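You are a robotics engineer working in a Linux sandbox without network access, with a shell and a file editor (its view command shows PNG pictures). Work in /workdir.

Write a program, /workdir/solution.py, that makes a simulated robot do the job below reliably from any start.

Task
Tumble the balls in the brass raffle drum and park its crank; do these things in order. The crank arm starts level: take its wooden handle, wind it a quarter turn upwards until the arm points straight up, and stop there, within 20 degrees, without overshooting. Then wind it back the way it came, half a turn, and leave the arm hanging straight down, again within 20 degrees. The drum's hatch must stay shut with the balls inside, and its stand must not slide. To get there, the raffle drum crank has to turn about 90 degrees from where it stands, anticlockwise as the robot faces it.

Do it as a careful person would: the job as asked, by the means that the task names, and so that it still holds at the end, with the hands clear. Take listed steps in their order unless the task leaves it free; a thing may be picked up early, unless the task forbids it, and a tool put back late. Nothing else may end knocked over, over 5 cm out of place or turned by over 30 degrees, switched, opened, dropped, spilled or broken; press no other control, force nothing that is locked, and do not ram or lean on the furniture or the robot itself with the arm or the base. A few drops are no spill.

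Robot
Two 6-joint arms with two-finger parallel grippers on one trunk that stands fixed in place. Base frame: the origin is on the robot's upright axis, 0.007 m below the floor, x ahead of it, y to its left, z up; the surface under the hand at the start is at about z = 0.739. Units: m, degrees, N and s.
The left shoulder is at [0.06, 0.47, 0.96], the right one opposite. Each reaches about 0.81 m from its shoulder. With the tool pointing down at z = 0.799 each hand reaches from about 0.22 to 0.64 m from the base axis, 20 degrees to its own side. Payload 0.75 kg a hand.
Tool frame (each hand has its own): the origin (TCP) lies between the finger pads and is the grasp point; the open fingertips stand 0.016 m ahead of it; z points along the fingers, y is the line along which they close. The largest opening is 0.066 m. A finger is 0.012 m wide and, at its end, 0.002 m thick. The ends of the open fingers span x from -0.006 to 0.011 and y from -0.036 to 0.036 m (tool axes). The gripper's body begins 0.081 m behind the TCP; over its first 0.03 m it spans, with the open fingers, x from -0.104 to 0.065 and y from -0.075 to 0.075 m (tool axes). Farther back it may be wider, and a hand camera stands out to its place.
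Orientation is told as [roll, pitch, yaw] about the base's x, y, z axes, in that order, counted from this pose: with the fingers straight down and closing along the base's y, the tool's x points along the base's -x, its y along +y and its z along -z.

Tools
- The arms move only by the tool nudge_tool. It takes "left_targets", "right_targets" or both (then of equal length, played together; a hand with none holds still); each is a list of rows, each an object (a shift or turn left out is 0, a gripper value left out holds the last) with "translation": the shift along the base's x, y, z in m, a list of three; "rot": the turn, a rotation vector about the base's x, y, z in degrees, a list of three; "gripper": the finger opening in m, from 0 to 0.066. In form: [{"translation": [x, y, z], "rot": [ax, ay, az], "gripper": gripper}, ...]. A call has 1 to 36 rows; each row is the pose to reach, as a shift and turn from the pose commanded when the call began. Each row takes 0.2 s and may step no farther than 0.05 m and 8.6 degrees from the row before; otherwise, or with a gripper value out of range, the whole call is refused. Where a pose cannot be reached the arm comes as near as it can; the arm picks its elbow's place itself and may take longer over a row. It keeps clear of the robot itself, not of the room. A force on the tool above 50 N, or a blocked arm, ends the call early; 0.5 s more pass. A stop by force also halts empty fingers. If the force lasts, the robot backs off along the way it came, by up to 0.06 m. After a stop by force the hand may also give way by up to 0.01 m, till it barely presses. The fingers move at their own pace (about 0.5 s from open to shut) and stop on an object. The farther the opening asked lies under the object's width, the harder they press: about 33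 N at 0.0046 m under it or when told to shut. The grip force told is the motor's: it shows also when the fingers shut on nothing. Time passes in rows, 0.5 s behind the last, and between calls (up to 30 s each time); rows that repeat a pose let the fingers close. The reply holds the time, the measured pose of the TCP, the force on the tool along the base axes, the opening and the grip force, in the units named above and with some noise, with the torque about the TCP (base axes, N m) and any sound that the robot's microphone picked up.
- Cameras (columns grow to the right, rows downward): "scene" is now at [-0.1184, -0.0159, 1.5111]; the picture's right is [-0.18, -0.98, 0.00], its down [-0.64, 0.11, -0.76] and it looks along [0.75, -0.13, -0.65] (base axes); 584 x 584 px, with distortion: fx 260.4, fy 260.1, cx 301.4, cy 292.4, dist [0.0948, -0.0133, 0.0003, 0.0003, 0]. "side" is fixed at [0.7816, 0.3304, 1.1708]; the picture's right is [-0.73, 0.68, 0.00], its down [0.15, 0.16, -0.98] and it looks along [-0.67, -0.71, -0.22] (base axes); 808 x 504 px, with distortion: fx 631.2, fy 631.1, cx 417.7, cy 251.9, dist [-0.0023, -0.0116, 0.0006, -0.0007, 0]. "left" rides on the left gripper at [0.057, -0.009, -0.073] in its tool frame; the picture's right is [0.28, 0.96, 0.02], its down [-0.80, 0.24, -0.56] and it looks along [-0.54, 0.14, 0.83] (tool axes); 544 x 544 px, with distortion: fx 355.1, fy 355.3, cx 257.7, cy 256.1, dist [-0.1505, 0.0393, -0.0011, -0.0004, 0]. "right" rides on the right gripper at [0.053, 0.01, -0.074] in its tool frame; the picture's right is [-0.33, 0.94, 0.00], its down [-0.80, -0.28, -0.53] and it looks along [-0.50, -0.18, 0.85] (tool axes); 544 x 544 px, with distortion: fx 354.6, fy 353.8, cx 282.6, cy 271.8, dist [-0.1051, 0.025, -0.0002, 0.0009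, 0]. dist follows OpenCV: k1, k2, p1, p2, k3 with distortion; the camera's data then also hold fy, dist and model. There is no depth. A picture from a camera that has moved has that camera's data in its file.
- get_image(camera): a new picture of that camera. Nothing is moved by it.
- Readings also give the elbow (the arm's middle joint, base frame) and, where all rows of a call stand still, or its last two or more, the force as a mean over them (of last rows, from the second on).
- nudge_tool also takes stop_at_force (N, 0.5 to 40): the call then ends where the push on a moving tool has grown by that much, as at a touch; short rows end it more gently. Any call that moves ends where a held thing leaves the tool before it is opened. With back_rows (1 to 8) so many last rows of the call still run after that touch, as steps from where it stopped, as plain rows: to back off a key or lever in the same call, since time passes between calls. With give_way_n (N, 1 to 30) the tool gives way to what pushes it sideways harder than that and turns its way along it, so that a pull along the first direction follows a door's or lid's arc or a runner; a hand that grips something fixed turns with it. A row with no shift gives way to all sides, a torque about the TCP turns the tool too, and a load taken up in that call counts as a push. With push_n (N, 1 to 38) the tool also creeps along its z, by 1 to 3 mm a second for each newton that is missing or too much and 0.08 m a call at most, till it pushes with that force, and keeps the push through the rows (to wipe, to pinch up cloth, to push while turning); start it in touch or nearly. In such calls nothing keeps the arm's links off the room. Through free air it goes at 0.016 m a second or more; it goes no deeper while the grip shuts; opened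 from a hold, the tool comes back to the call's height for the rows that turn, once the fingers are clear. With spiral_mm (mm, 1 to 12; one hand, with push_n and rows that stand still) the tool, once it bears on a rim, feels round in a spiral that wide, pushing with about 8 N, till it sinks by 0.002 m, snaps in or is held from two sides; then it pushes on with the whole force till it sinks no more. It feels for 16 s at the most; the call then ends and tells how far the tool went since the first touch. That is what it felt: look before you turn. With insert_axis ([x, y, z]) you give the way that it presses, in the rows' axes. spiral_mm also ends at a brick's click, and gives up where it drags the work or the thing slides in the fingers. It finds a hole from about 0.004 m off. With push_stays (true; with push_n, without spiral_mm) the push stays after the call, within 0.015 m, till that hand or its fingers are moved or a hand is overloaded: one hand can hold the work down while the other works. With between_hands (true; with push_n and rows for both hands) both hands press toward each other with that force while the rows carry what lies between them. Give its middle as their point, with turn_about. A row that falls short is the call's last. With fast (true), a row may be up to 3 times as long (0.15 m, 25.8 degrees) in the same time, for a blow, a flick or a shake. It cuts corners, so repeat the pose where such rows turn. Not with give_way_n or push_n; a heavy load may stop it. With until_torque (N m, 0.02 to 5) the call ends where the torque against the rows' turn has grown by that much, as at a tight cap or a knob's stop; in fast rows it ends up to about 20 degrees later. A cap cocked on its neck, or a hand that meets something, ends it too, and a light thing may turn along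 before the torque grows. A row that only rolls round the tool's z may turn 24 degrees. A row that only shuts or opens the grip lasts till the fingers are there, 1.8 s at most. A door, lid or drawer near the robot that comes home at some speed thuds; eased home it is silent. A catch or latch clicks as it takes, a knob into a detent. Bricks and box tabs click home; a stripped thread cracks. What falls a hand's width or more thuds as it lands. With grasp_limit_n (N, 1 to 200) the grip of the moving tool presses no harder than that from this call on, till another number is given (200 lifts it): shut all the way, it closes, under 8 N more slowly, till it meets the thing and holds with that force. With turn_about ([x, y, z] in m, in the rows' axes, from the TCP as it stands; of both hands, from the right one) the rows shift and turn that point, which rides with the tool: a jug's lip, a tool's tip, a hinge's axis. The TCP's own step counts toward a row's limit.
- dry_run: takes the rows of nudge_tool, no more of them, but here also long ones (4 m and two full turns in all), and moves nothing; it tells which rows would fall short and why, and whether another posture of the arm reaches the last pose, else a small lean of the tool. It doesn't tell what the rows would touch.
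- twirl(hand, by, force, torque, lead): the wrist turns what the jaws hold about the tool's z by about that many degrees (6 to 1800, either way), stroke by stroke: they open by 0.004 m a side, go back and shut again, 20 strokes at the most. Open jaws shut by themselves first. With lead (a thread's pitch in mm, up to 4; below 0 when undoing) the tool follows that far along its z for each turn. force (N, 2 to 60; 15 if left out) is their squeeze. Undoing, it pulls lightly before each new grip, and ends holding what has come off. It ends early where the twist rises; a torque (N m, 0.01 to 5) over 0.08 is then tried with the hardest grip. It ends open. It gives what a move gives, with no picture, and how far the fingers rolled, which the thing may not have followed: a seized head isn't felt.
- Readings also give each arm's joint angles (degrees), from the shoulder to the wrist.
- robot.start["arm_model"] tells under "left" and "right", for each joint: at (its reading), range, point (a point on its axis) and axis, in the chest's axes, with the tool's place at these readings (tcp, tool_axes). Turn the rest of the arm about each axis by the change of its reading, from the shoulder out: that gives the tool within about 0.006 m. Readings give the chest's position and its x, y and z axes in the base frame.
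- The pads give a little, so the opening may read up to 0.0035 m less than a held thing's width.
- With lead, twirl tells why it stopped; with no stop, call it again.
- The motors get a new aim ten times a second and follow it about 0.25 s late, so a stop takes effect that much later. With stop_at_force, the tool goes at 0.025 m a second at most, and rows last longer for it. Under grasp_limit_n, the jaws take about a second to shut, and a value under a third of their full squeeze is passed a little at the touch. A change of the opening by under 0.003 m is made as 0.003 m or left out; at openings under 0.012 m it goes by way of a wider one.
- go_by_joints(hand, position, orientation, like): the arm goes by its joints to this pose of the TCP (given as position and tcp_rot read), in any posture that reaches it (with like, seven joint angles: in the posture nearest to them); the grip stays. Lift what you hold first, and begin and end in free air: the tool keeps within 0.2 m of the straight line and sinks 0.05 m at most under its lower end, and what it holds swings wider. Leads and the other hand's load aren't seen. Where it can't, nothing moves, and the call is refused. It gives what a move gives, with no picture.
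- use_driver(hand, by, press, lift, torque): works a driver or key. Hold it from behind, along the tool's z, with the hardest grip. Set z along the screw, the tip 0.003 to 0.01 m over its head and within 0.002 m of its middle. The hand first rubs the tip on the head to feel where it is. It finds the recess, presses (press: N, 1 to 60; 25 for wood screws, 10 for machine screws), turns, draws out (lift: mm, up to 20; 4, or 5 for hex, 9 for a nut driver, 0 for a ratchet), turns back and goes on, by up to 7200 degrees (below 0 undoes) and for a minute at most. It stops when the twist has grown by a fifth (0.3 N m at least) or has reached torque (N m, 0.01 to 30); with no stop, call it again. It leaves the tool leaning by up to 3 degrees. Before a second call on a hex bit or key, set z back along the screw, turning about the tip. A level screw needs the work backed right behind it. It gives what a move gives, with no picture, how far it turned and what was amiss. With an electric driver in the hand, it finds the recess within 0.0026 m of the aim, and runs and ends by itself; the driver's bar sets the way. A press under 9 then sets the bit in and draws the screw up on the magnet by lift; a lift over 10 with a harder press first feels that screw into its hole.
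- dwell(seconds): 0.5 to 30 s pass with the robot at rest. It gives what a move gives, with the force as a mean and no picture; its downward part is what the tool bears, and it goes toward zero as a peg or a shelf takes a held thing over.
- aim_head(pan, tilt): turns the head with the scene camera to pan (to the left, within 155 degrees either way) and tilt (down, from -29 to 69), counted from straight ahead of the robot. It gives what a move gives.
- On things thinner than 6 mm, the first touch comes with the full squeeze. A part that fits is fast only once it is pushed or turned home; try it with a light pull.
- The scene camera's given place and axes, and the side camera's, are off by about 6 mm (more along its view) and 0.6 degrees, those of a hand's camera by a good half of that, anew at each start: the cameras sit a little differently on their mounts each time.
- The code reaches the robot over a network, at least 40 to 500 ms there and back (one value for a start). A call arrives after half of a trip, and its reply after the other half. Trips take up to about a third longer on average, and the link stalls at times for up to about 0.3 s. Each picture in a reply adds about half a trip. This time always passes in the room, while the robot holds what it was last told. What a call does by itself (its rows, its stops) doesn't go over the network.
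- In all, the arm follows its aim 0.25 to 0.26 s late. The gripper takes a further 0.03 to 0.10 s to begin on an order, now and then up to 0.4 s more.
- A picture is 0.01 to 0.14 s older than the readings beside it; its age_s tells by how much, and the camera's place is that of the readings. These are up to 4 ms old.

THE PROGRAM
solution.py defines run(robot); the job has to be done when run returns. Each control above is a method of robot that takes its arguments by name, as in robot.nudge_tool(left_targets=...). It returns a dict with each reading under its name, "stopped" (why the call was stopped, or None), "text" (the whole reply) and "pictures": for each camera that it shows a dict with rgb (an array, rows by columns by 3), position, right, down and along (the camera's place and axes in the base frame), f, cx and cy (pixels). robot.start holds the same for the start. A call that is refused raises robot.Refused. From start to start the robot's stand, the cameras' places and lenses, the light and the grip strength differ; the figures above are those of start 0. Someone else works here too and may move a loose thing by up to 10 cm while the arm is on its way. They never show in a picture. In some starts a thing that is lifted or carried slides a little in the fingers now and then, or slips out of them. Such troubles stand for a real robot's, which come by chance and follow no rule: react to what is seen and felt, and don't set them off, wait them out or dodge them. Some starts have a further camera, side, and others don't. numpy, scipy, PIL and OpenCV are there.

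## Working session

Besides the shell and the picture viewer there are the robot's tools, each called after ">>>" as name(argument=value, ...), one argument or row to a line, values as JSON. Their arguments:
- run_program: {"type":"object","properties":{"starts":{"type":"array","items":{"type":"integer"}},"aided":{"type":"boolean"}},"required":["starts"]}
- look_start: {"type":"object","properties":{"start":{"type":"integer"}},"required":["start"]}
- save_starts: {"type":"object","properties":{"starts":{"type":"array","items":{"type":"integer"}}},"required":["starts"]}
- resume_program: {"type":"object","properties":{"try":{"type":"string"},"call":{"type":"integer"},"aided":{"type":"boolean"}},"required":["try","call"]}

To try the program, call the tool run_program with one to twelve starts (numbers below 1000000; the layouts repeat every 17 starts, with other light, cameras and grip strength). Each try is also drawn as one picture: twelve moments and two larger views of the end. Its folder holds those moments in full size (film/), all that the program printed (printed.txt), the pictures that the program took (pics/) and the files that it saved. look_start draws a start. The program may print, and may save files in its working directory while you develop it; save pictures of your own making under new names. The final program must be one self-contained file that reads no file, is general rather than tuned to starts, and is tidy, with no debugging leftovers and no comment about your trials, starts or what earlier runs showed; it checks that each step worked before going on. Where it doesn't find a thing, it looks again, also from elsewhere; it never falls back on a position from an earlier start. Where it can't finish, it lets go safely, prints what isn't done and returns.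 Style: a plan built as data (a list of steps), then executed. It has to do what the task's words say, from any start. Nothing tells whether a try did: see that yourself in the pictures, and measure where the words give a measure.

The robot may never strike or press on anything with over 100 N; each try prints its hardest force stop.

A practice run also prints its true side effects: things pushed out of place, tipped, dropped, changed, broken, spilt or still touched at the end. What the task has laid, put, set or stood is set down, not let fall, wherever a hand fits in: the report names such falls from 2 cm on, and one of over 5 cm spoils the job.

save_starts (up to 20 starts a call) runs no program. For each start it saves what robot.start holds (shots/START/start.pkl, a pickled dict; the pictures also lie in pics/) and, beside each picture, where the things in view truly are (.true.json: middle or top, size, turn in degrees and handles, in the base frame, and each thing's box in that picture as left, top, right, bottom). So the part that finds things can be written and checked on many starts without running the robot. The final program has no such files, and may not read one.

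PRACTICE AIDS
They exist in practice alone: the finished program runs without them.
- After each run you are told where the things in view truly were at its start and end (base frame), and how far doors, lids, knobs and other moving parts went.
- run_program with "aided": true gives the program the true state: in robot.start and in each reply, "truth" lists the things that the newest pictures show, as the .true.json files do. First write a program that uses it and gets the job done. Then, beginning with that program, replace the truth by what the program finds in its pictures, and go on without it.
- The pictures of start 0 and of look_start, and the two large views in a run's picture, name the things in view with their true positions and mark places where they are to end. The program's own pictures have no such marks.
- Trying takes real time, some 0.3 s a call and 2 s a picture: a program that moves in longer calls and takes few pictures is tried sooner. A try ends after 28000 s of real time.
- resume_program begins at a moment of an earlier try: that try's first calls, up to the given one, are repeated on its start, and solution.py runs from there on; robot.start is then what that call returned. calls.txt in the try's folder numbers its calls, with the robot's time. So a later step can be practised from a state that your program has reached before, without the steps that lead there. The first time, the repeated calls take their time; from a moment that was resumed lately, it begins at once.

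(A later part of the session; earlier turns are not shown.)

View /workdir/pics/m0.png

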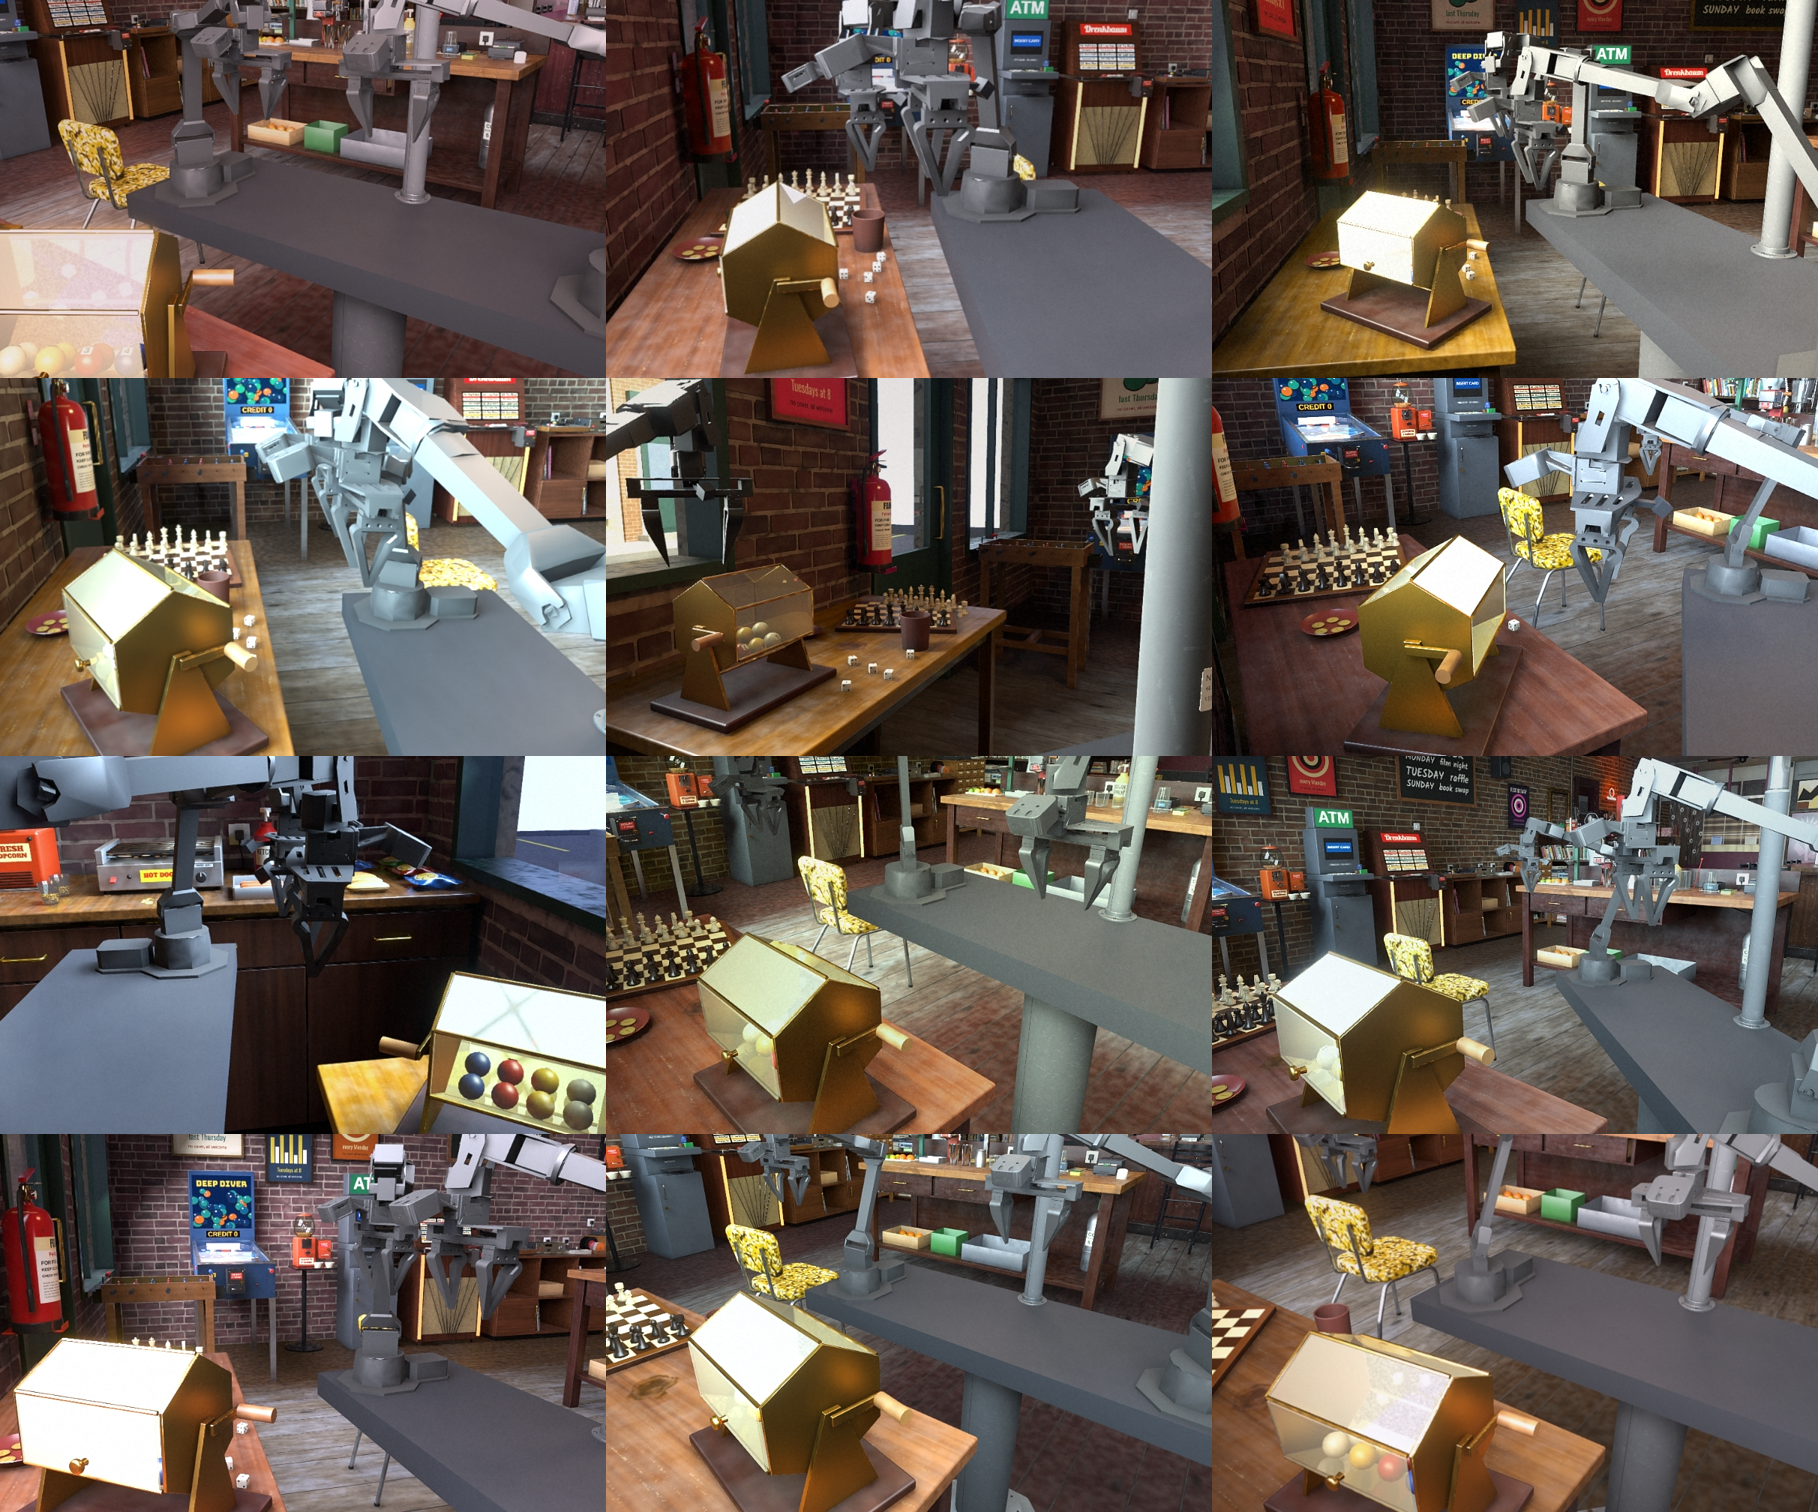

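```bash
cd /workdir; mkdir -p dev; cat > dev/kin.py <<'E'
import numpy as np
from scipy.spatial.transform import Rotation as Rot
from scipy.optimize import least_squares
R0=np.diag([-1.,1,-1])
UP=np.array([0,0,1.])
def unit(v): return np.asarray(v,float)/np.linalg.norm(v)
def rot(axis,deg): return Rot.from_rotvec(unit(axis)*np.radians(deg)).as_matrix()
def R_of(rpy): return Rot.from_euler('xyz',rpy,degrees=True).as_matrix()@R0
def rpy_of(R): return Rot.from_matrix(R@R0).as_euler('xyz',degrees=True)
def rv(R): return Rot.from_matrix(R).as_rotvec(degrees=True)
class Arm:
    def __init__(s,start,side):
        m=start['arm_model'][side]; s.idx=[i for i in range(7) if m['range'][i][1]>m['range'][i][0]]
        c=np.array(start['chest position'])
        s.at=np.array(m['at'])[s.idx]; s.rng=np.array(m['range'])[s.idx]
        s.pt=np.array(m['point'])[s.idx]+c; s.ax=np.array(m['axis'])[s.idx]
        s.ax/=np.linalg.norm(s.ax,axis=1)[:,None]
        s.tcp=np.array(m['tcp'])+c; s.R=Rot.from_matrix(np.array(m['tool_axes']).T).as_matrix()
    def fk(s,q):
        Rs=Rot.from_rotvec(s.ax*np.radians(q-s.at)[:,None]).as_matrix()
        p,R=s.tcp,s.R
        for i in range(5,-1,-1):
            p=s.pt[i]+Rs[i]@(p-s.pt[i]); R=Rs[i]@R
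        return p,R
    def ik(s,p,R,q0):
        def f(q):
            a,B=s.fk(q); return np.r_[(a-p)*1000,rv(B@R.T)*3]
        r=least_squares(f,np.clip(q0,s.rng[:,0]+.1,s.rng[:,1]-.1),bounds=s.rng.T,max_nfev=60)
        return r.x,np.linalg.norm(r.fun)
    def seven(s,q):
        o=np.zeros(7);o[s.idx]=q;return o.tolist()
E
cat > dev/exp1.py <<'E'
def run(robot):
    import time
    st=robot.start
    c=[t for t in st['truth'] if 'crank' in t['name']][0] if isinstance(st['truth'],list) else None
    print(type(st['truth']))
    if c is None: c=[t for t in st['truth']['things'] if 'crank' in t['name']][0]
    a=unit(c['axis']);h=np.array(c['handles'][0]);piv=np.array(c['pivot']);lat=np.cross(UP,a)
    arm=Arm(st,'left')
    S={'r':st}
    def show(tag,r):
        S['r']=r
        tr=r.get('truth'); tr=tr['things'] if isinstance(tr,dict) else tr
        cc=[(t['now'],t['handles'],t['pivot']) for t in (tr or []) if 'crank' in t['name']]
        print(tag,r['t'],r['stopped'],r['left_position'],r['left_tcp_rot'],'F',r['left_ft_force'],'T',r['left_torque'],r['left_width'],r['left_gripper_force'],r['left_joint angles'],list(r.get('pictures',{})),cc)
    def pose(): return np.array(S['r']['left_position']),R_of(S['r']['left_tcp_rot'])
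    def shift(d,w=(0,0,0),step=0.01,tag='shift',**k):
        n=int(max(1,np.ceil(np.linalg.norm(d)/step),np.ceil(np.linalg.norm(w)/5)))
        show(tag,robot.nudge_tool(left_targets=[{'translation':(np.array(d)*(i+1)/n).tolist(),'rot':(np.array(w)*(i+1)/n).tolist()} for i in range(n)],**k))
    def goto(p,R,**k):
        p0,R0_=pose(); shift(p-p0,rv(R@R0_.T),**k)
    z=-a; x=lat; y=np.cross(z,x); R=np.c_[x,y,z]
    p=h+a*0.09
    best=None
    for q0 in ([45,0,90,0,-40,90],[45,0,90,0,-40,-90],[45,0,90,120,40,0],[45,0,90,-120,40,0]):
        q,e=arm.ik(p,R,np.array(q0,float)); print(q.round(),e)
        if e<1 and best is None: best=q
    show('joints',robot.go_by_joints(hand='left',position=(p+UP*0.08).tolist(),orientation=rpy_of(R).tolist(),like=arm.seven(best)))
    print(S['r']['text'])
    goto(p,R); goto(p,R)
    print(S['r']['text'])
    r=robot.get_image(camera='left');print(r['text'], r.keys())
    goto(h,R);goto(h,R)
    robot.get_image(camera='left');robot.get_image(camera='side')
    show('close',robot.nudge_tool(left_targets=[{'gripper':0}]*3,grasp_limit_n=12))
    show('img',robot.get_image(camera='left'))
    for k in range(3):
        shift([0,0,0],a*15,tag='roll')
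        show('img',robot.get_image(camera='left'))
    shift([0,0,0],a*-45,tag='roll')
    show('img',robot.get_image(camera='left'))
    r_=(h-piv)@lat
    def P(t): return r_*(np.cos(np.radians(t))*lat+np.sin(np.radians(t))*UP)
    seq=[0,30,60,90,60,30,0,-30,-60,-90]
    for t0,t1 in zip(seq,seq[1:]):
        show('arc%d'%t1,robot.nudge_tool(left_targets=[{'translation':(P(t)-P(t0)).tolist()} for t in np.linspace(t0,t1,7)[1:]]))
        show('img',robot.get_image(camera='left'))
    robot.get_image(camera='side')
    show('open',robot.nudge_tool(left_targets=[{'gripper':0.05}]*3))
    shift(a*0.08)
E
cat dev/kin.py dev/exp1.py > solution.py
```

```text
(no output)
```

>>> run_program(
  starts=[4],
  aided=true,
)

```text
start 4: the program crashed; ended at 17 s after 10 calls; force stops 0; side effects: the hand isn't clear of raffle drum; picture: runs/002_start4/film.png
truly, at the start (base frame, m): raffle drum crank middle [0.565, -0.106, 0.991], turned to 89.8 degrees (shut 0.0, open 360.0); raffle ball middle [0.537, -0.042, 0.91], turned 125.0 degrees; raffle ball middle [0.566, -0.084, 0.91], turned 125.0 degrees; raffle ball middle [0.593, -0.065, 0.929], turned 125.0 degrees; raffle ball middle [0.595, -0.126, 0.91], turned 125.0 degrees; die middle [0.418, -0.287, 0.82], turned -114.0 degrees; raffle ball middle [0.622, -0.108, 0.929], turned 125.0 degrees; raffle drum hatch middle [0.659, -0.051, 0.99], turned to 0.0 degrees (shut 0.0, open 115.0); raffle ball middle [0.624, -0.169, 0.91], turned 125.0 degrees; raffle ball middle [0.651, -0.15, 0.929], turned 125.0 degrees
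truly, at the end (base frame, m): raffle drum crank middle [0.565, -0.106, 0.991], turned to 90.6 degrees (shut 0.0, open 360.0); raffle ball middle [0.535, -0.043, 0.91], turned 124.0 degrees; raffle ball middle [0.564, -0.085, 0.91], turned 124.0 degrees; raffle ball middle [0.592, -0.066, 0.929], turned 124.0 degrees; raffle ball middle [0.594, -0.127, 0.91], turned 124.0 degrees; raffle ball middle [0.621, -0.108, 0.929], turned 124.0 degrees; raffle drum middle [0.58, -0.105, 0.906], turned 124.0 degrees; raffle drum hatch middle [0.659, -0.051, 0.989], turned to 0.0 degrees (shut 0.0, open 115.0); raffle ball middle [0.623, -0.169, 0.91], turned 124.0 degrees; raffle ball middle [0.65, -0.151, 0.929], turned 124.0 degrees; die middle [0.418, -0.287, 0.82], turned -114.0 degrees; die middle [0.418, -0.367, 0.82], turned 167.0 degrees; die middle [0.506, -0.383, 0.82], turned 154.0 degrees; die middle [0.458, -0.412, 0.82], turned 167.0 degrees
truly, parts that move: raffle drum crank turns from 0 (shut) to 360 (open) degrees: 89.8 at the start, 89.8 to 90.6 on the way, 90.6 at the end; raffle drum hatch turns from 0 (shut) to 115 (open) degrees: 0 at the start, 0 to 0 on the way, 0 at the end
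 [0.21, 0.26, 0.09] 0.066 0.0 [50.0, 12.0, 0.0, 131.2, -6.5, -54.9, 93.8] [] [(89.8, [[0.42, -0.001, 0.991]], [0.58, -0.105, 0.991])]
shift 7.2 None [0.3677, 0.0752, 0.9872] [-89.6, 0.1, 34.9] F [-4.2, 6.6, 2.5] T [-0.21, -0.14, -0.09] 0.066 0.1 [50.0, 14.3, 0.0, 131.3, -6.3, -55.3, 93.7] [] [(89.8, [[0.42, -0.001, 0.991]], [0.58, -0.105, 0.991])]
t: 7.2
left_position: [0.3677, 0.0752, 0.9872]
left_tcp_rot: [-89.6, 0.1, 34.9]
left_ft_force: [-4.2, 6.6, 2.5]
left_torque: [-0.21, -0.14, -0.09]
left_width: 0.066
left_gripper_force: 0.1
left_joint angles: [50.0, 14.3, 0.0, 131.3, -6.3, -55.3, 93.7]
left_elbow: [0.145, 0.3691, 1.2361]
right_position: [0.2744, -0.0957, 1.1697]
right_tcp_rot: [-0.7, 0.4, 0.1]
right_ft_force: [2.0, 3.5, 2.2]
right_torque: [0.02, 0.06, 0.0]
right_width: 0.066
right_gripper_force: 0.0
right_joint angles: [60.2, 25.5, 0.0, 31.2, 0.0, 124.0, 60.1]
right_elbow: [0.1509, -0.311, 1.205]
left joints allow a turn about the tool's z of: [260.0, -80.0]
chest position: [-0.0002, 0.0001, 0.96]
chest axes: [[1.0, 0.0, 0.0], [0.0, 1.0, 0.0], [0.0, 0.0, 1.0]]
head pan, tilt: [-7.0, 47.1]
taken dict_keys(['stopped', 'text', 'taken', 'truth', 'pictures'])
shift 10.2 None [0.4199, 0.0011, 0.9884] [-89.9, 0.0, 35.0] F [-8.3, 11.3, 3.0] T [-0.19, -0.22, -0.12] 0.066 0.1 [51.2, 25.6, 0.0, 110.4, -5.3, -46.0, 93.6] [] [(89.8, [[0.42, -0.001, 0.991]], [0.58, -0.105, 0.991])]
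shift 11.2 None [0.4205, -0.0013, 0.9901] [-89.8, 0.1, 35.0] F [-7.9, 12.3, 2.5] T [-0.22, -0.19, -0.13] 0.066 0.1 [51.4, 25.7, 0.0, 109.8, -5.2, -45.4, 93.7] [] [(89.8, [[0.42, -0.001, 0.991]], [0.58, -0.105, 0.991])]
close 17.0 None [0.4196, -0.003, 0.9895] [-89.9, 0.0, 34.6] F [-6.5, 7.9, 4.7] T [0.34, 0.11, -0.04] 0.0 26.0 [51.5, 25.8, 0.0, 109.7, -5.5, -45.5, 93.8] [] [(90.6, [[0.42, -0.001, 0.992]], [0.58, -0.105, 0.991])]
Traceback (most recent call last):
  File "solution.py", line 66, in run
    show('img',robot.get_image(camera='left'))
    ~~~~^^^^^^^^^^^^^^^^^^^^^^^^^^^^^^^^^^^^^^
  File "solution.py", line 45, in show
    print(tag,r['t'],r['stopped'],r['left_position'],r['left_tcp_rot'],'F',r['left_ft_force'],'T',r['left_torque'],r['left_width'],r['left_gripper_force'],r['left_joint angles'],list(r.get('pictures',{})),cc)
              ~^^^^^
KeyError: 't'
```

```bash
cd /workdir; ls -R runs/002_start4; cat runs/002_start4/calls.txt | cut -c1-200; head -8 runs/002_start4/printed.txt; cat > dev/mos.py <<'E'
import sys
from PIL import Image
def mos(files,out,cols=3,w=544):
    ims=[Image.open(f).convert('RGB') if isinstance(f,str) else Image.fromarray(f) for f in files]
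    ims=[i.resize((w,int(i.height*w/i.width)),Image.LANCZOS) for i in ims]
    h=max(i.height for i in ims); rows=(len(ims)+cols-1)//cols
    W=Image.new('RGB',(w*cols,h*rows))
    for k,i in enumerate(ims): W.paste(i,(k%cols*w,k//cols*h))
    W.save(out)
if __name__=='__main__': mos(sys.argv[3:],'/workdir/pics/m.png',int(sys.argv[1]),int(sys.argv[2]))
E
python3 dev/mos.py 2 600 runs/002_start4/pics/*.png
```

```text
runs/002_start4:
calls.txt
film
film.png
pics
printed.txt
solution.py

runs/002_start4/film:
00_0s.png
01_0s.png
02_6s.png
03_6s.png
04_6s.png
05_11s.png
06_11s.png
07_17s.png
08_17s.png
09_17s.png
10_17s.png
11_17s.png

runs/002_start4/pics:
000_left.json
000_left.png
000_right.json
000_right.png
000_scene.json
000_scene.png
000_side.json
000_side.png
005_left.json
005_left.png
009_left.json
009_left.png
010_side.json
010_side.png
013_left.json
013_left.png
1 4.0 s go_by_joints
2 6.1 s nudge_tool
3 7.2 s nudge_tool
4 7.4 s get_image
5 10.2 s nudge_tool
6 11.2 s nudge_tool
7 11.3 s get_image
8 11.7 s get_image
9 17.0 s nudge_tool
10 17.2 s get_image
<class 'list'>
[ 50.  14. 131.  -6. -55.  94.] 1.656700108361376e-13
[  54.   14.  131. -175.   55.  -93.] 15.754952837242092
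[ 50.  14. 131. 174.  55. -86.] 2.2898315294980355e-12
[  54.   14.  131. -175.   55.  -93.] 15.754952837245094
joints 4.0 None [0.3702, 0.0688, 1.0546] [-88.0, 0.2, 34.8] F [8.2, -10.8, -3.3] T [0.3, 0.14, -0.02] 0.066 0.1 [50.4, 3.7, 0.0, 126.6, -7.7, -38.5, 96.0] [] [(89.8, [[0.42, -0.001, 0.991]], [0.58, -0.105, 0.991])]
t: 4.0
left_position: [0.3702, 0.0688, 1.0546]
```

View /workdir/pics/m.png

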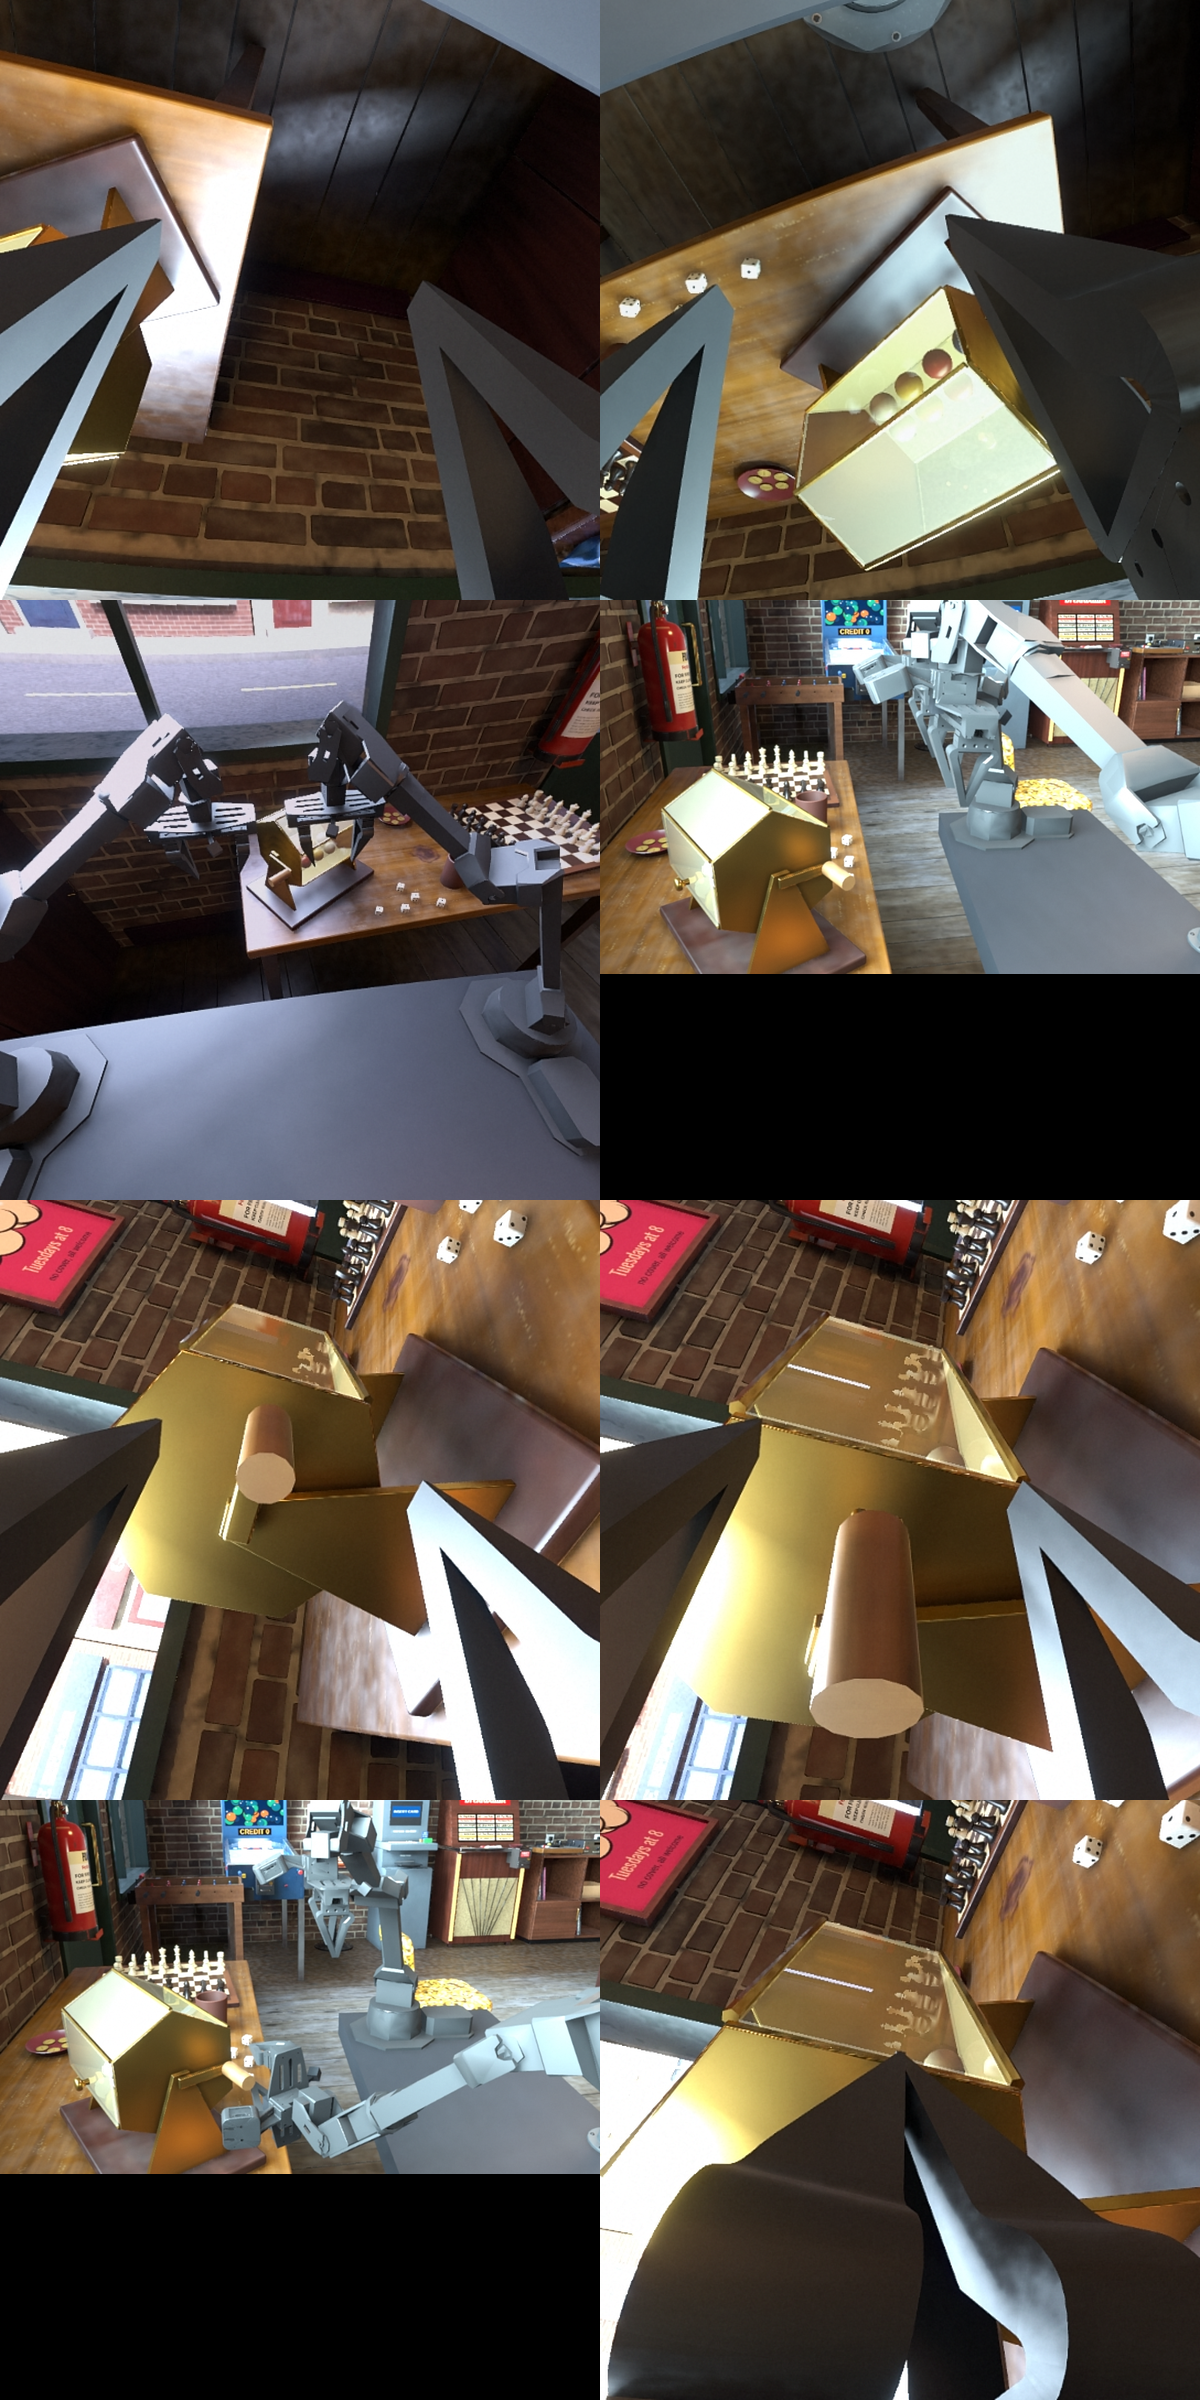

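```bash
cd /workdir; grep -h -o '"name": "raffle drum", [^}]*' shots/*/pics/*.true.json | sort -u | head -20; cat > dev/geo.py <<'E'
import numpy as np,cv2,pickle,json,glob
from kin import *
def truth(s):
    T={}
    for f in glob.glob(f'/workdir/shots/{s}/pics/*.true.json'):
        for t in json.load(open(f))['things']: T[t['name']]=t
    return tr_of(T['raffle drum crank'])
def tr_of(c):
    a=unit(c['axis']);p=np.array(c['pivot']);h=np.array(c['handles'][0])
    return p,np.degrees(np.arctan2(a[1],a[0])),np.linalg.norm(h-p)/np.hypot(0.068,0.1655)
def start(s): return pickle.load(open(f'/workdir/shots/{s}/start.pkl','rb'))
def loadpic(f):
    d=json.load(open(f.replace('.png','.json'))); d['rgb']=cv2.imread(f)[:,:,::-1].copy(); return d
def proj(pic,P):
    M=np.array([pic['right'],pic['down'],pic['along']]);X=(P-np.array(pic['position']))@M.T
    x=X[...,0]/X[...,2];y=X[...,1]/X[...,2];k1,k2,p1,p2,k3=pic['dist'];r=x*x+y*y;g=1+r*(k1+r*(k2+r*k3))
    return np.stack([pic['cx']+pic['f']*(x*g+2*p1*x*y+p2*(r+2*x*x)),pic['cy']+pic['fy']*(y*g+p1*(r+2*y*y)+2*p2*x*y)],-1)
E
cd dev; python3 -c "
from geo import *
from mos import mos
o=[]
for s in [3,5,4,10,12,2]:
    p,yaw,sc=truth(s);pic=start(s)['pictures']['side'];c=proj(pic,p+[0,0,-0.03]);r=pic['f']*0.2/np.linalg.norm(p-pic['position'])
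    k=300/r;M=np.array([[k,0,300-k*c[0]],[0,k,300-k*c[1]]])
    o.append((255*(cv2.warpAffine(pic['rgb'],M,(600,600),flags=cv2.INTER_CUBIC)/255)**0.7).astype('uint8'))
mos(o,'../pics/m.png',3,600)
"
```

```text
"name": "raffle drum", "centre": [0.473, -0.159, 0.795], "size": [0.315, 0.204, 0.167], "yaw": 100.0, "tilt": 0, "foot_top_z": [0.711, 0.878], "box": [-24, 133, 157, 267]
"name": "raffle drum", "centre": [0.473, -0.159, 0.795], "size": [0.315, 0.204, 0.167], "yaw": 100.0, "tilt": 0, "foot_top_z": [0.711, 0.878], "box": [125, 114, 372, 316]
"name": "raffle drum", "centre": [0.473, -0.159, 0.795], "size": [0.315, 0.204, 0.167], "yaw": 100.0, "tilt": 0, "foot_top_z": [0.711, 0.878], "box": [147, 369, 339, 521]
"name": "raffle drum", "centre": [0.473, -0.159, 0.795], "size": [0.315, 0.204, 0.167], "yaw": 100.0, "tilt": 0, "foot_top_z": [0.711, 0.878], "box": [288, 284, 393, 347]
"name": "raffle drum", "centre": [0.55, 0.342, 0.798], "size": [0.321, 0.208, 0.17], "yaw": 126.0, "tilt": 0, "foot_top_z": [0.713, 0.883]
"name": "raffle drum", "centre": [0.55, 0.342, 0.798], "size": [0.321, 0.208, 0.17], "yaw": 126.0, "tilt": 0, "foot_top_z": [0.713, 0.883], "box": [172, 380, 406, 522]
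"name": "raffle drum", "centre": [0.55, 0.342, 0.798], "size": [0.321, 0.208, 0.17], "yaw": 126.0, "tilt": 0, "foot_top_z": [0.713, 0.883], "box": [240, 248, 312, 294]
"name": "raffle drum", "centre": [0.55, 0.342, 0.798], "size": [0.321, 0.208, 0.17], "yaw": 126.0, "tilt": 0, "foot_top_z": [0.713, 0.883], "box": [91, 93, 324, 291]
"name": "raffle drum", "centre": [0.571, -0.171, 0.794], "size": [0.319, 0.206, 0.169], "yaw": 133.0, "tilt": 0, "foot_top_z": [0.709, 0.878], "box": [-13, 73, 196, 259]
"name": "raffle drum", "centre": [0.571, -0.171, 0.794], "size": [0.319, 0.206, 0.169], "yaw": 133.0, "tilt": 0, "foot_top_z": [0.709, 0.878], "box": [144, 326, 373, 467]
"name": "raffle drum", "centre": [0.571, -0.171, 0.794], "size": [0.319, 0.206, 0.169], "yaw": 133.0, "tilt": 0, "foot_top_z": [0.709, 0.878], "box": [262, 155, 440, 351]
"name": "raffle drum", "centre": [0.571, -0.171, 0.794], "size": [0.319, 0.206, 0.169], "yaw": 133.0, "tilt": 0, "foot_top_z": [0.709, 0.878], "box": [271, 226, 361, 295]
"name": "raffle drum", "centre": [0.591, -0.134, 0.826], "size": [0.331, 0.214, 0.175], "yaw": 145.0, "tilt": 0, "foot_top_z": [0.739, 0.914], "box": [221, 215, 298, 284]
"name": "raffle drum", "centre": [0.591, -0.134, 0.826], "size": [0.331, 0.214, 0.175], "yaw": 145.0, "tilt": 0, "foot_top_z": [0.739, 0.914], "box": [231, 179, 443, 405]
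"name": "raffle drum", "centre": [0.591, -0.134, 0.826], "size": [0.331, 0.214, 0.175], "yaw": 145.0, "tilt": 0, "foot_top_z": [0.739, 0.914], "box": [518, 429, 836, 512]
"name": "raffle drum", "centre": [0.591, -0.134, 0.826], "size": [0.331, 0.214, 0.175], "yaw": 145.0, "tilt": 0, "foot_top_z": [0.739, 0.914], "box": [95, 212, 237, 369]
```

View /workdir/pics/m.png

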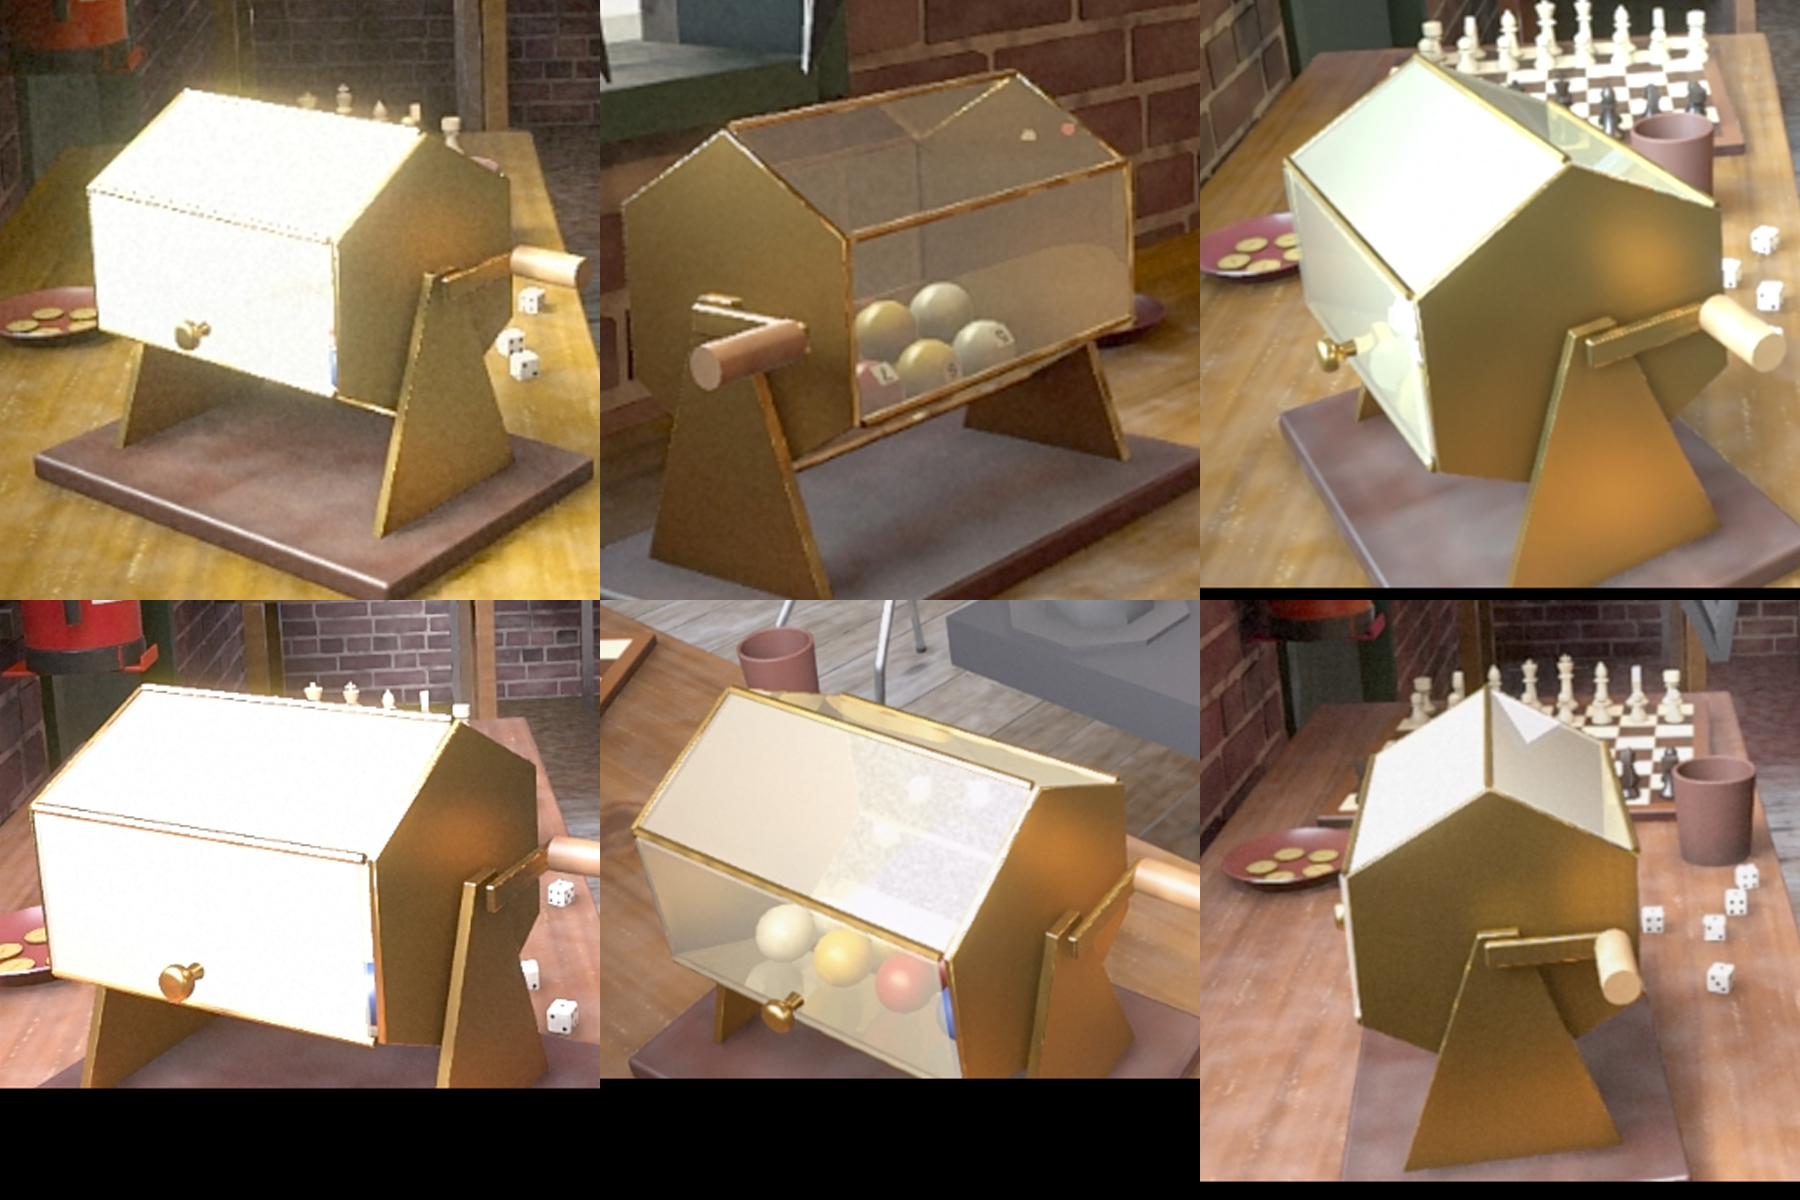

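```bash
cd /workdir/dev; cat > ba.py <<'E'
from geo import *
names=['bt','uo','ub','ut','L','R','h0','h1','ao','av','aw']
x0=[-0.156,0.128,0.06,0.01,0.112,0.102,0.14,0.19,0.139,-0.008,0.007]
def pts(x):
    bt,uo,ub,ut,L,R,h0,h1,ao,av,aw=x;c=R*.866;h=R/2
    return dict(b_pm=(.17,-.11,bt),b_mm=(-.17,-.11,bt),b_pp=(.17,.11,bt),bb_mm=(-.17,-.11,-.17),ubm=(uo,-ub,bt),ubp=(uo,ub,bt),utm=(uo,-ut,.01),utp=(uo,ut,.01),
     ft=(L,0,R),fmu=(L,-c,h),fml=(L,-c,-h),fpu=(L,c,h),fpl=(L,c,-h),kt=(-L,0,R),kmu=(-L,-c,h),kml=(-L,-c,-h),kpu=(-L,c,h),kpl=(-L,c,-h),h0=(h0,.068,0),h1=(h1,.068,0),at=(ao,av,aw),ab=(ao,av,-aw))
obs={3:dict(b_pm=(387,583),b_mm=(35,457),b_pp=(592,457),bb_mm=(36,476),ubm=(384,538),ubp=(512,460),utm=(434,274),ft=(421,128),fmu=(337,243),fml=(337,395),fpu=(510,177),kt=(187,90),kmu=(87,188),kml=(98,330),h0=(514,261),h1=(582,272)),
5:dict(ft=(124,131),fmu=(22,203),fpu=(248,238),fpl=(255,428),kt=(415,70),kpu=(531,161),kpl=(535,325),ubm=(50,555),h1=(106,368)),
4:dict(ft=(369,159),fmu=(217,301),fml=(234,471),fpu=(521,206),kt=(217,54),kmu=(84,160),utm=(376,337),utp=(415,322),ubp=(520,525),h1=(569,351),at=(391,345),ab=(391,366),b_mm=(80,416)),
2:dict(ft=(289,188),fmu=(146,277),fml=(160,423),fpu=(438,253),kt=(287,84),ubm=(205,571),ubp=(421,541),utm=(279,335),h1=(423,388),at=(287,345),ab=(287,366))}
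D={s:(truth(s),start(s)['pictures']['side']) for s in obs}
def f(x):
    P=pts(x[:11]);o=[]
    for i,s in enumerate(obs):
        (p,yaw,sc),pic=D[s];c=proj(pic,p+[0,0,-0.03]);k=300/(pic['f']*0.2/np.linalg.norm(p-pic['position']))
        e=x[11+6*i:17+6*i];R=Rot.from_rotvec(e[3:]).as_matrix()@rot(UP,yaw)
        Q=np.array([P[n] for n in obs[s]])*sc@R.T+p+e[:3]
        o+= [((proj(pic,Q)-c)*k+300-np.array(list(obs[s].values()))).ravel(),e[:3]/0.01,e[3:]/0.01]
    return np.concatenate(o)
r=least_squares(f,np.r_[x0,np.zeros(24)],loss='soft_l1',f_scale=2)
print(dict(zip(names,r.x[:11].round(4).tolist())),r.fun.std());print(r.x[11:].reshape(4,6).round(4))
E
python3 ba.py
```

```text
{'bt': -0.1527, 'uo': 0.128, 'ub': 0.0697, 'ut': 0.0116, 'L': 0.1148, 'R': 0.1031, 'h0': 0.1341, 'h1': 0.1913, 'ao': 0.1364, 'av': -0.008, 'aw': 0.0067} 1.6010996494289533
[[-0.0047 -0.0177 -0.0036  0.0041  0.0031 -0.0034]
 [ 0.0059  0.0029 -0.0079 -0.0026  0.      0.0035]
 [ 0.001  -0.0208 -0.0117  0.0031 -0.0003 -0.0017]
 [ 0.0029 -0.0126 -0.0112 -0.0067 -0.0065 -0.0008]]
```

```bash
cd /workdir; python3 - <<'E'
s=open('dev/exp1.py').read()
s=s.replace("show('img',robot.get_image(camera='left'))","robot.get_image(camera='left')")
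s=s.replace("z=-a; x=lat; y=np.cross(z,x); R=np.c_[x,y,z]\n    p=h+a*0.09","z=unit(-a-UP); y=-lat; x=np.cross(y,z); R=np.c_[x,y,z]\n    p=h-z*0.09")
s=s.replace("    print(S['r']['text'])\n","")
s=s.replace("goto(h,R);goto(h,R)","goto(h+a*0.005+UP*0.005,R);goto(h+a*0.005+UP*0.005,R)")
s=s.replace("range(3):\n        shift([0,0,0],a*15","range(2):\n        shift([0,0,0],a*12").replace("a*-45","a*-24")
open('dev/exp1.py','w').write(s)
E
cat dev/kin.py dev/exp1.py > solution.py
```

```text
(no output)
```

>>> run_program(
  starts=[4],
  aided=true,
)

```text
start 4: the program ran to its end; ended at 46 s after 37 calls; force stops 0; side effects: none; picture: runs/003_start4/film.png
truly, at the start (base frame, m): raffle drum crank middle [0.565, -0.106, 0.991], turned to 89.8 degrees (shut 0.0, open 360.0); raffle ball middle [0.537, -0.042, 0.91], turned 125.0 degrees; raffle ball middle [0.566, -0.084, 0.91], turned 125.0 degrees; raffle ball middle [0.593, -0.065, 0.929], turned 125.0 degrees; raffle ball middle [0.595, -0.126, 0.91], turned 125.0 degrees; die middle [0.418, -0.287, 0.82], turned -114.0 degrees; raffle ball middle [0.622, -0.108, 0.929], turned 125.0 degrees; raffle drum hatch middle [0.659, -0.051, 0.99], turned to 0.0 degrees (shut 0.0, open 115.0); raffle ball middle [0.624, -0.169, 0.91], turned 125.0 degrees; raffle ball middle [0.651, -0.15, 0.929], turned 125.0 degrees
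truly, at the end (base frame, m): raffle drum crank middle [0.559, -0.105, 0.982], turned to 41.6 degrees (shut 0.0, open 360.0); raffle ball middle [0.519, -0.068, 0.912], turned 145.0 degrees; raffle ball middle [0.549, -0.092, 0.915], turned -173.0 degrees; raffle ball middle [0.565, -0.126, 0.912], turned 169.0 degrees; raffle drum middle [0.57, -0.106, 0.906], turned 128.0 degrees; raffle ball middle [0.601, -0.123, 0.922], turned -62.0 degrees; raffle drum hatch middle [0.621, -0.067, 1.062], turned to -0.0 degrees (shut 0.0, open 115.0); raffle ball middle [0.589, -0.157, 0.912], turned 121.0 degrees; raffle ball middle [0.618, -0.195, 0.912], turned -147.0 degrees; die middle [0.418, -0.287, 0.82], turned -114.0 degrees
truly, parts that move: raffle drum crank turns from 0 (shut) to 360 (open) degrees: 89.8 at the start, 39.5 to 144.9 on the way, 41.6 at the end; raffle drum hatch turns from 0 (shut) to 115 (open) degrees: 0 at the start, 0 to 0.1 on the way, -0 at the end
rc30 22.2 None [0.4244, 0.0034, 1.002] [-0.9, -42.0, -54.7] F [-3.7, 3.4, -9.9] T [-0.17, -0.17, 0.12] 0.0235 10.6 [50.8, 21.7, 0.0, 81.1, 5.9, 35.5, -7.8] [] [(91.5, [[0.417, -0.005, 0.993]], [0.578, -0.107, 0.991])]
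arc60 24.3 None [0.4345, 0.0076, 1.037] [-2.1, -43.0, -54.9] F [-10.6, 1.4, -8.2] T [-0.29, -0.14, 0.07] 0.0232 9.9 [48.9, 20.8, 0.0, 76.1, 9.4, 40.9, -11.6] [] [(116.9, [[0.427, 0.001, 1.024]], [0.581, -0.107, 0.991])]
arc90 26.5 None [0.4647, 0.0262, 1.0649] [-1.8, -45.1, -55.6] F [-11.1, 1.1, -2.8] T [-0.3, -0.21, -0.06] 0.0235 10.6 [44.5, 20.9, 0.0, 71.7, 13.9, 44.1, -18.1] [] [(144.2, [[0.457, 0.022, 1.05]], [0.588, -0.103, 0.991])]
arc60 28.7 None [0.4551, 0.0202, 1.0526] [0.9, -44.7, -56.4] F [12.5, -8.5, 5.6] T [0.34, 0.2, -0.22] 0.0235 11.5 [46.7, 20.4, 0.0, 74.5, 9.0, 41.1, -13.8] [] [(132.2, [[0.447, 0.016, 1.04]], [0.588, -0.103, 0.991])]
arc30 30.9 None [0.4418, 0.0125, 1.0278] [1.5, -44.8, -55.7] F [16.5, -7.3, 3.8] T [0.33, 0.15, -0.1] 0.0235 11.1 [49.1, 20.3, 0.0, 79.5, 5.5, 35.7, -9.2] [] [(107.1, [[0.434, 0.007, 1.013]], [0.588, -0.103, 0.991])]
arc0 33.6 None [0.4277, 0.0054, 1.0023] [0.8, -46.1, -55.1] F [6.2, 2.8, 5.7] T [0.05, 0.01, 0.06] 0.0222 9.8 [50.9, 20.3, 0.0, 85.1, 4.7, 28.7, -7.1] [] [(83.8, [[0.419, -0.002, 0.983]], [0.579, -0.104, 0.991])]
arc-30 36.4 None [0.4388, 0.0123, 0.9738] [1.1, -46.8, -55.3] F [-0.7, 11.5, 3.9] T [-0.12, -0.22, 0.04] 0.0118 3.9 [49.3, 22.1, 0.0, 88.4, 8.3, 23.0, -11.8] [] [(53.3, [[0.429, 0.006, 0.948]], [0.579, -0.104, 0.991])]
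arc-60 37.8 stopped in row 1 (left hand): the held thing left the tool; the commanded pose is now the measured one [0.427, 0.0042, 0.9651] [-0.1, -45.7, -55.4] F [-0.9, 1.6, -1.9] T [-0.24, -0.16, 0.03] 0.0005 0.0 [50.6, 22.7, 0.0, 88.6, 8.9, 23.4, -11.6] [] [(49.8, [[0.429, 0.006, 0.944]], [0.577, -0.105, 0.991])]
arc-90 40.0 None [0.4549, 0.0248, 0.9614] [-0.1, -46.2, -55.5] F [-10.5, 9.8, -0.8] T [-0.08, -0.27, 0.07] 0.0005 0.1 [46.1, 23.5, 0.0, 88.4, 17.4, 23.3, -22.6] [] [(39.5, [[0.437, 0.011, 0.935]], [0.577, -0.105, 0.991])]
open 43.5 None [0.4635, 0.0319, 0.9625] [0.1, -46.3, -54.7] F [9.0, -1.0, 3.5] T [0.21, 0.36, -0.16] 0.0495 0.0 [45.1, 23.4, 0.0, 88.3, 17.2, 23.4, -22.6] [] [(41.6, [[0.425, 0.004, 0.937]], [0.571, -0.107, 0.991])]
shift 45.8 None [0.4108, 0.0875, 0.9505] [-0.6, -45.0, -55.4] F [11.2, -11.8, -1.4] T [0.18, 0.21, -0.17] 0.05 0.0 [44.2, 11.9, 0.0, 108.0, 28.7, 17.9, -35.5] [] [(41.6, [[0.424, 0.004, 0.937]], [0.57, -0.106, 0.991])]
```

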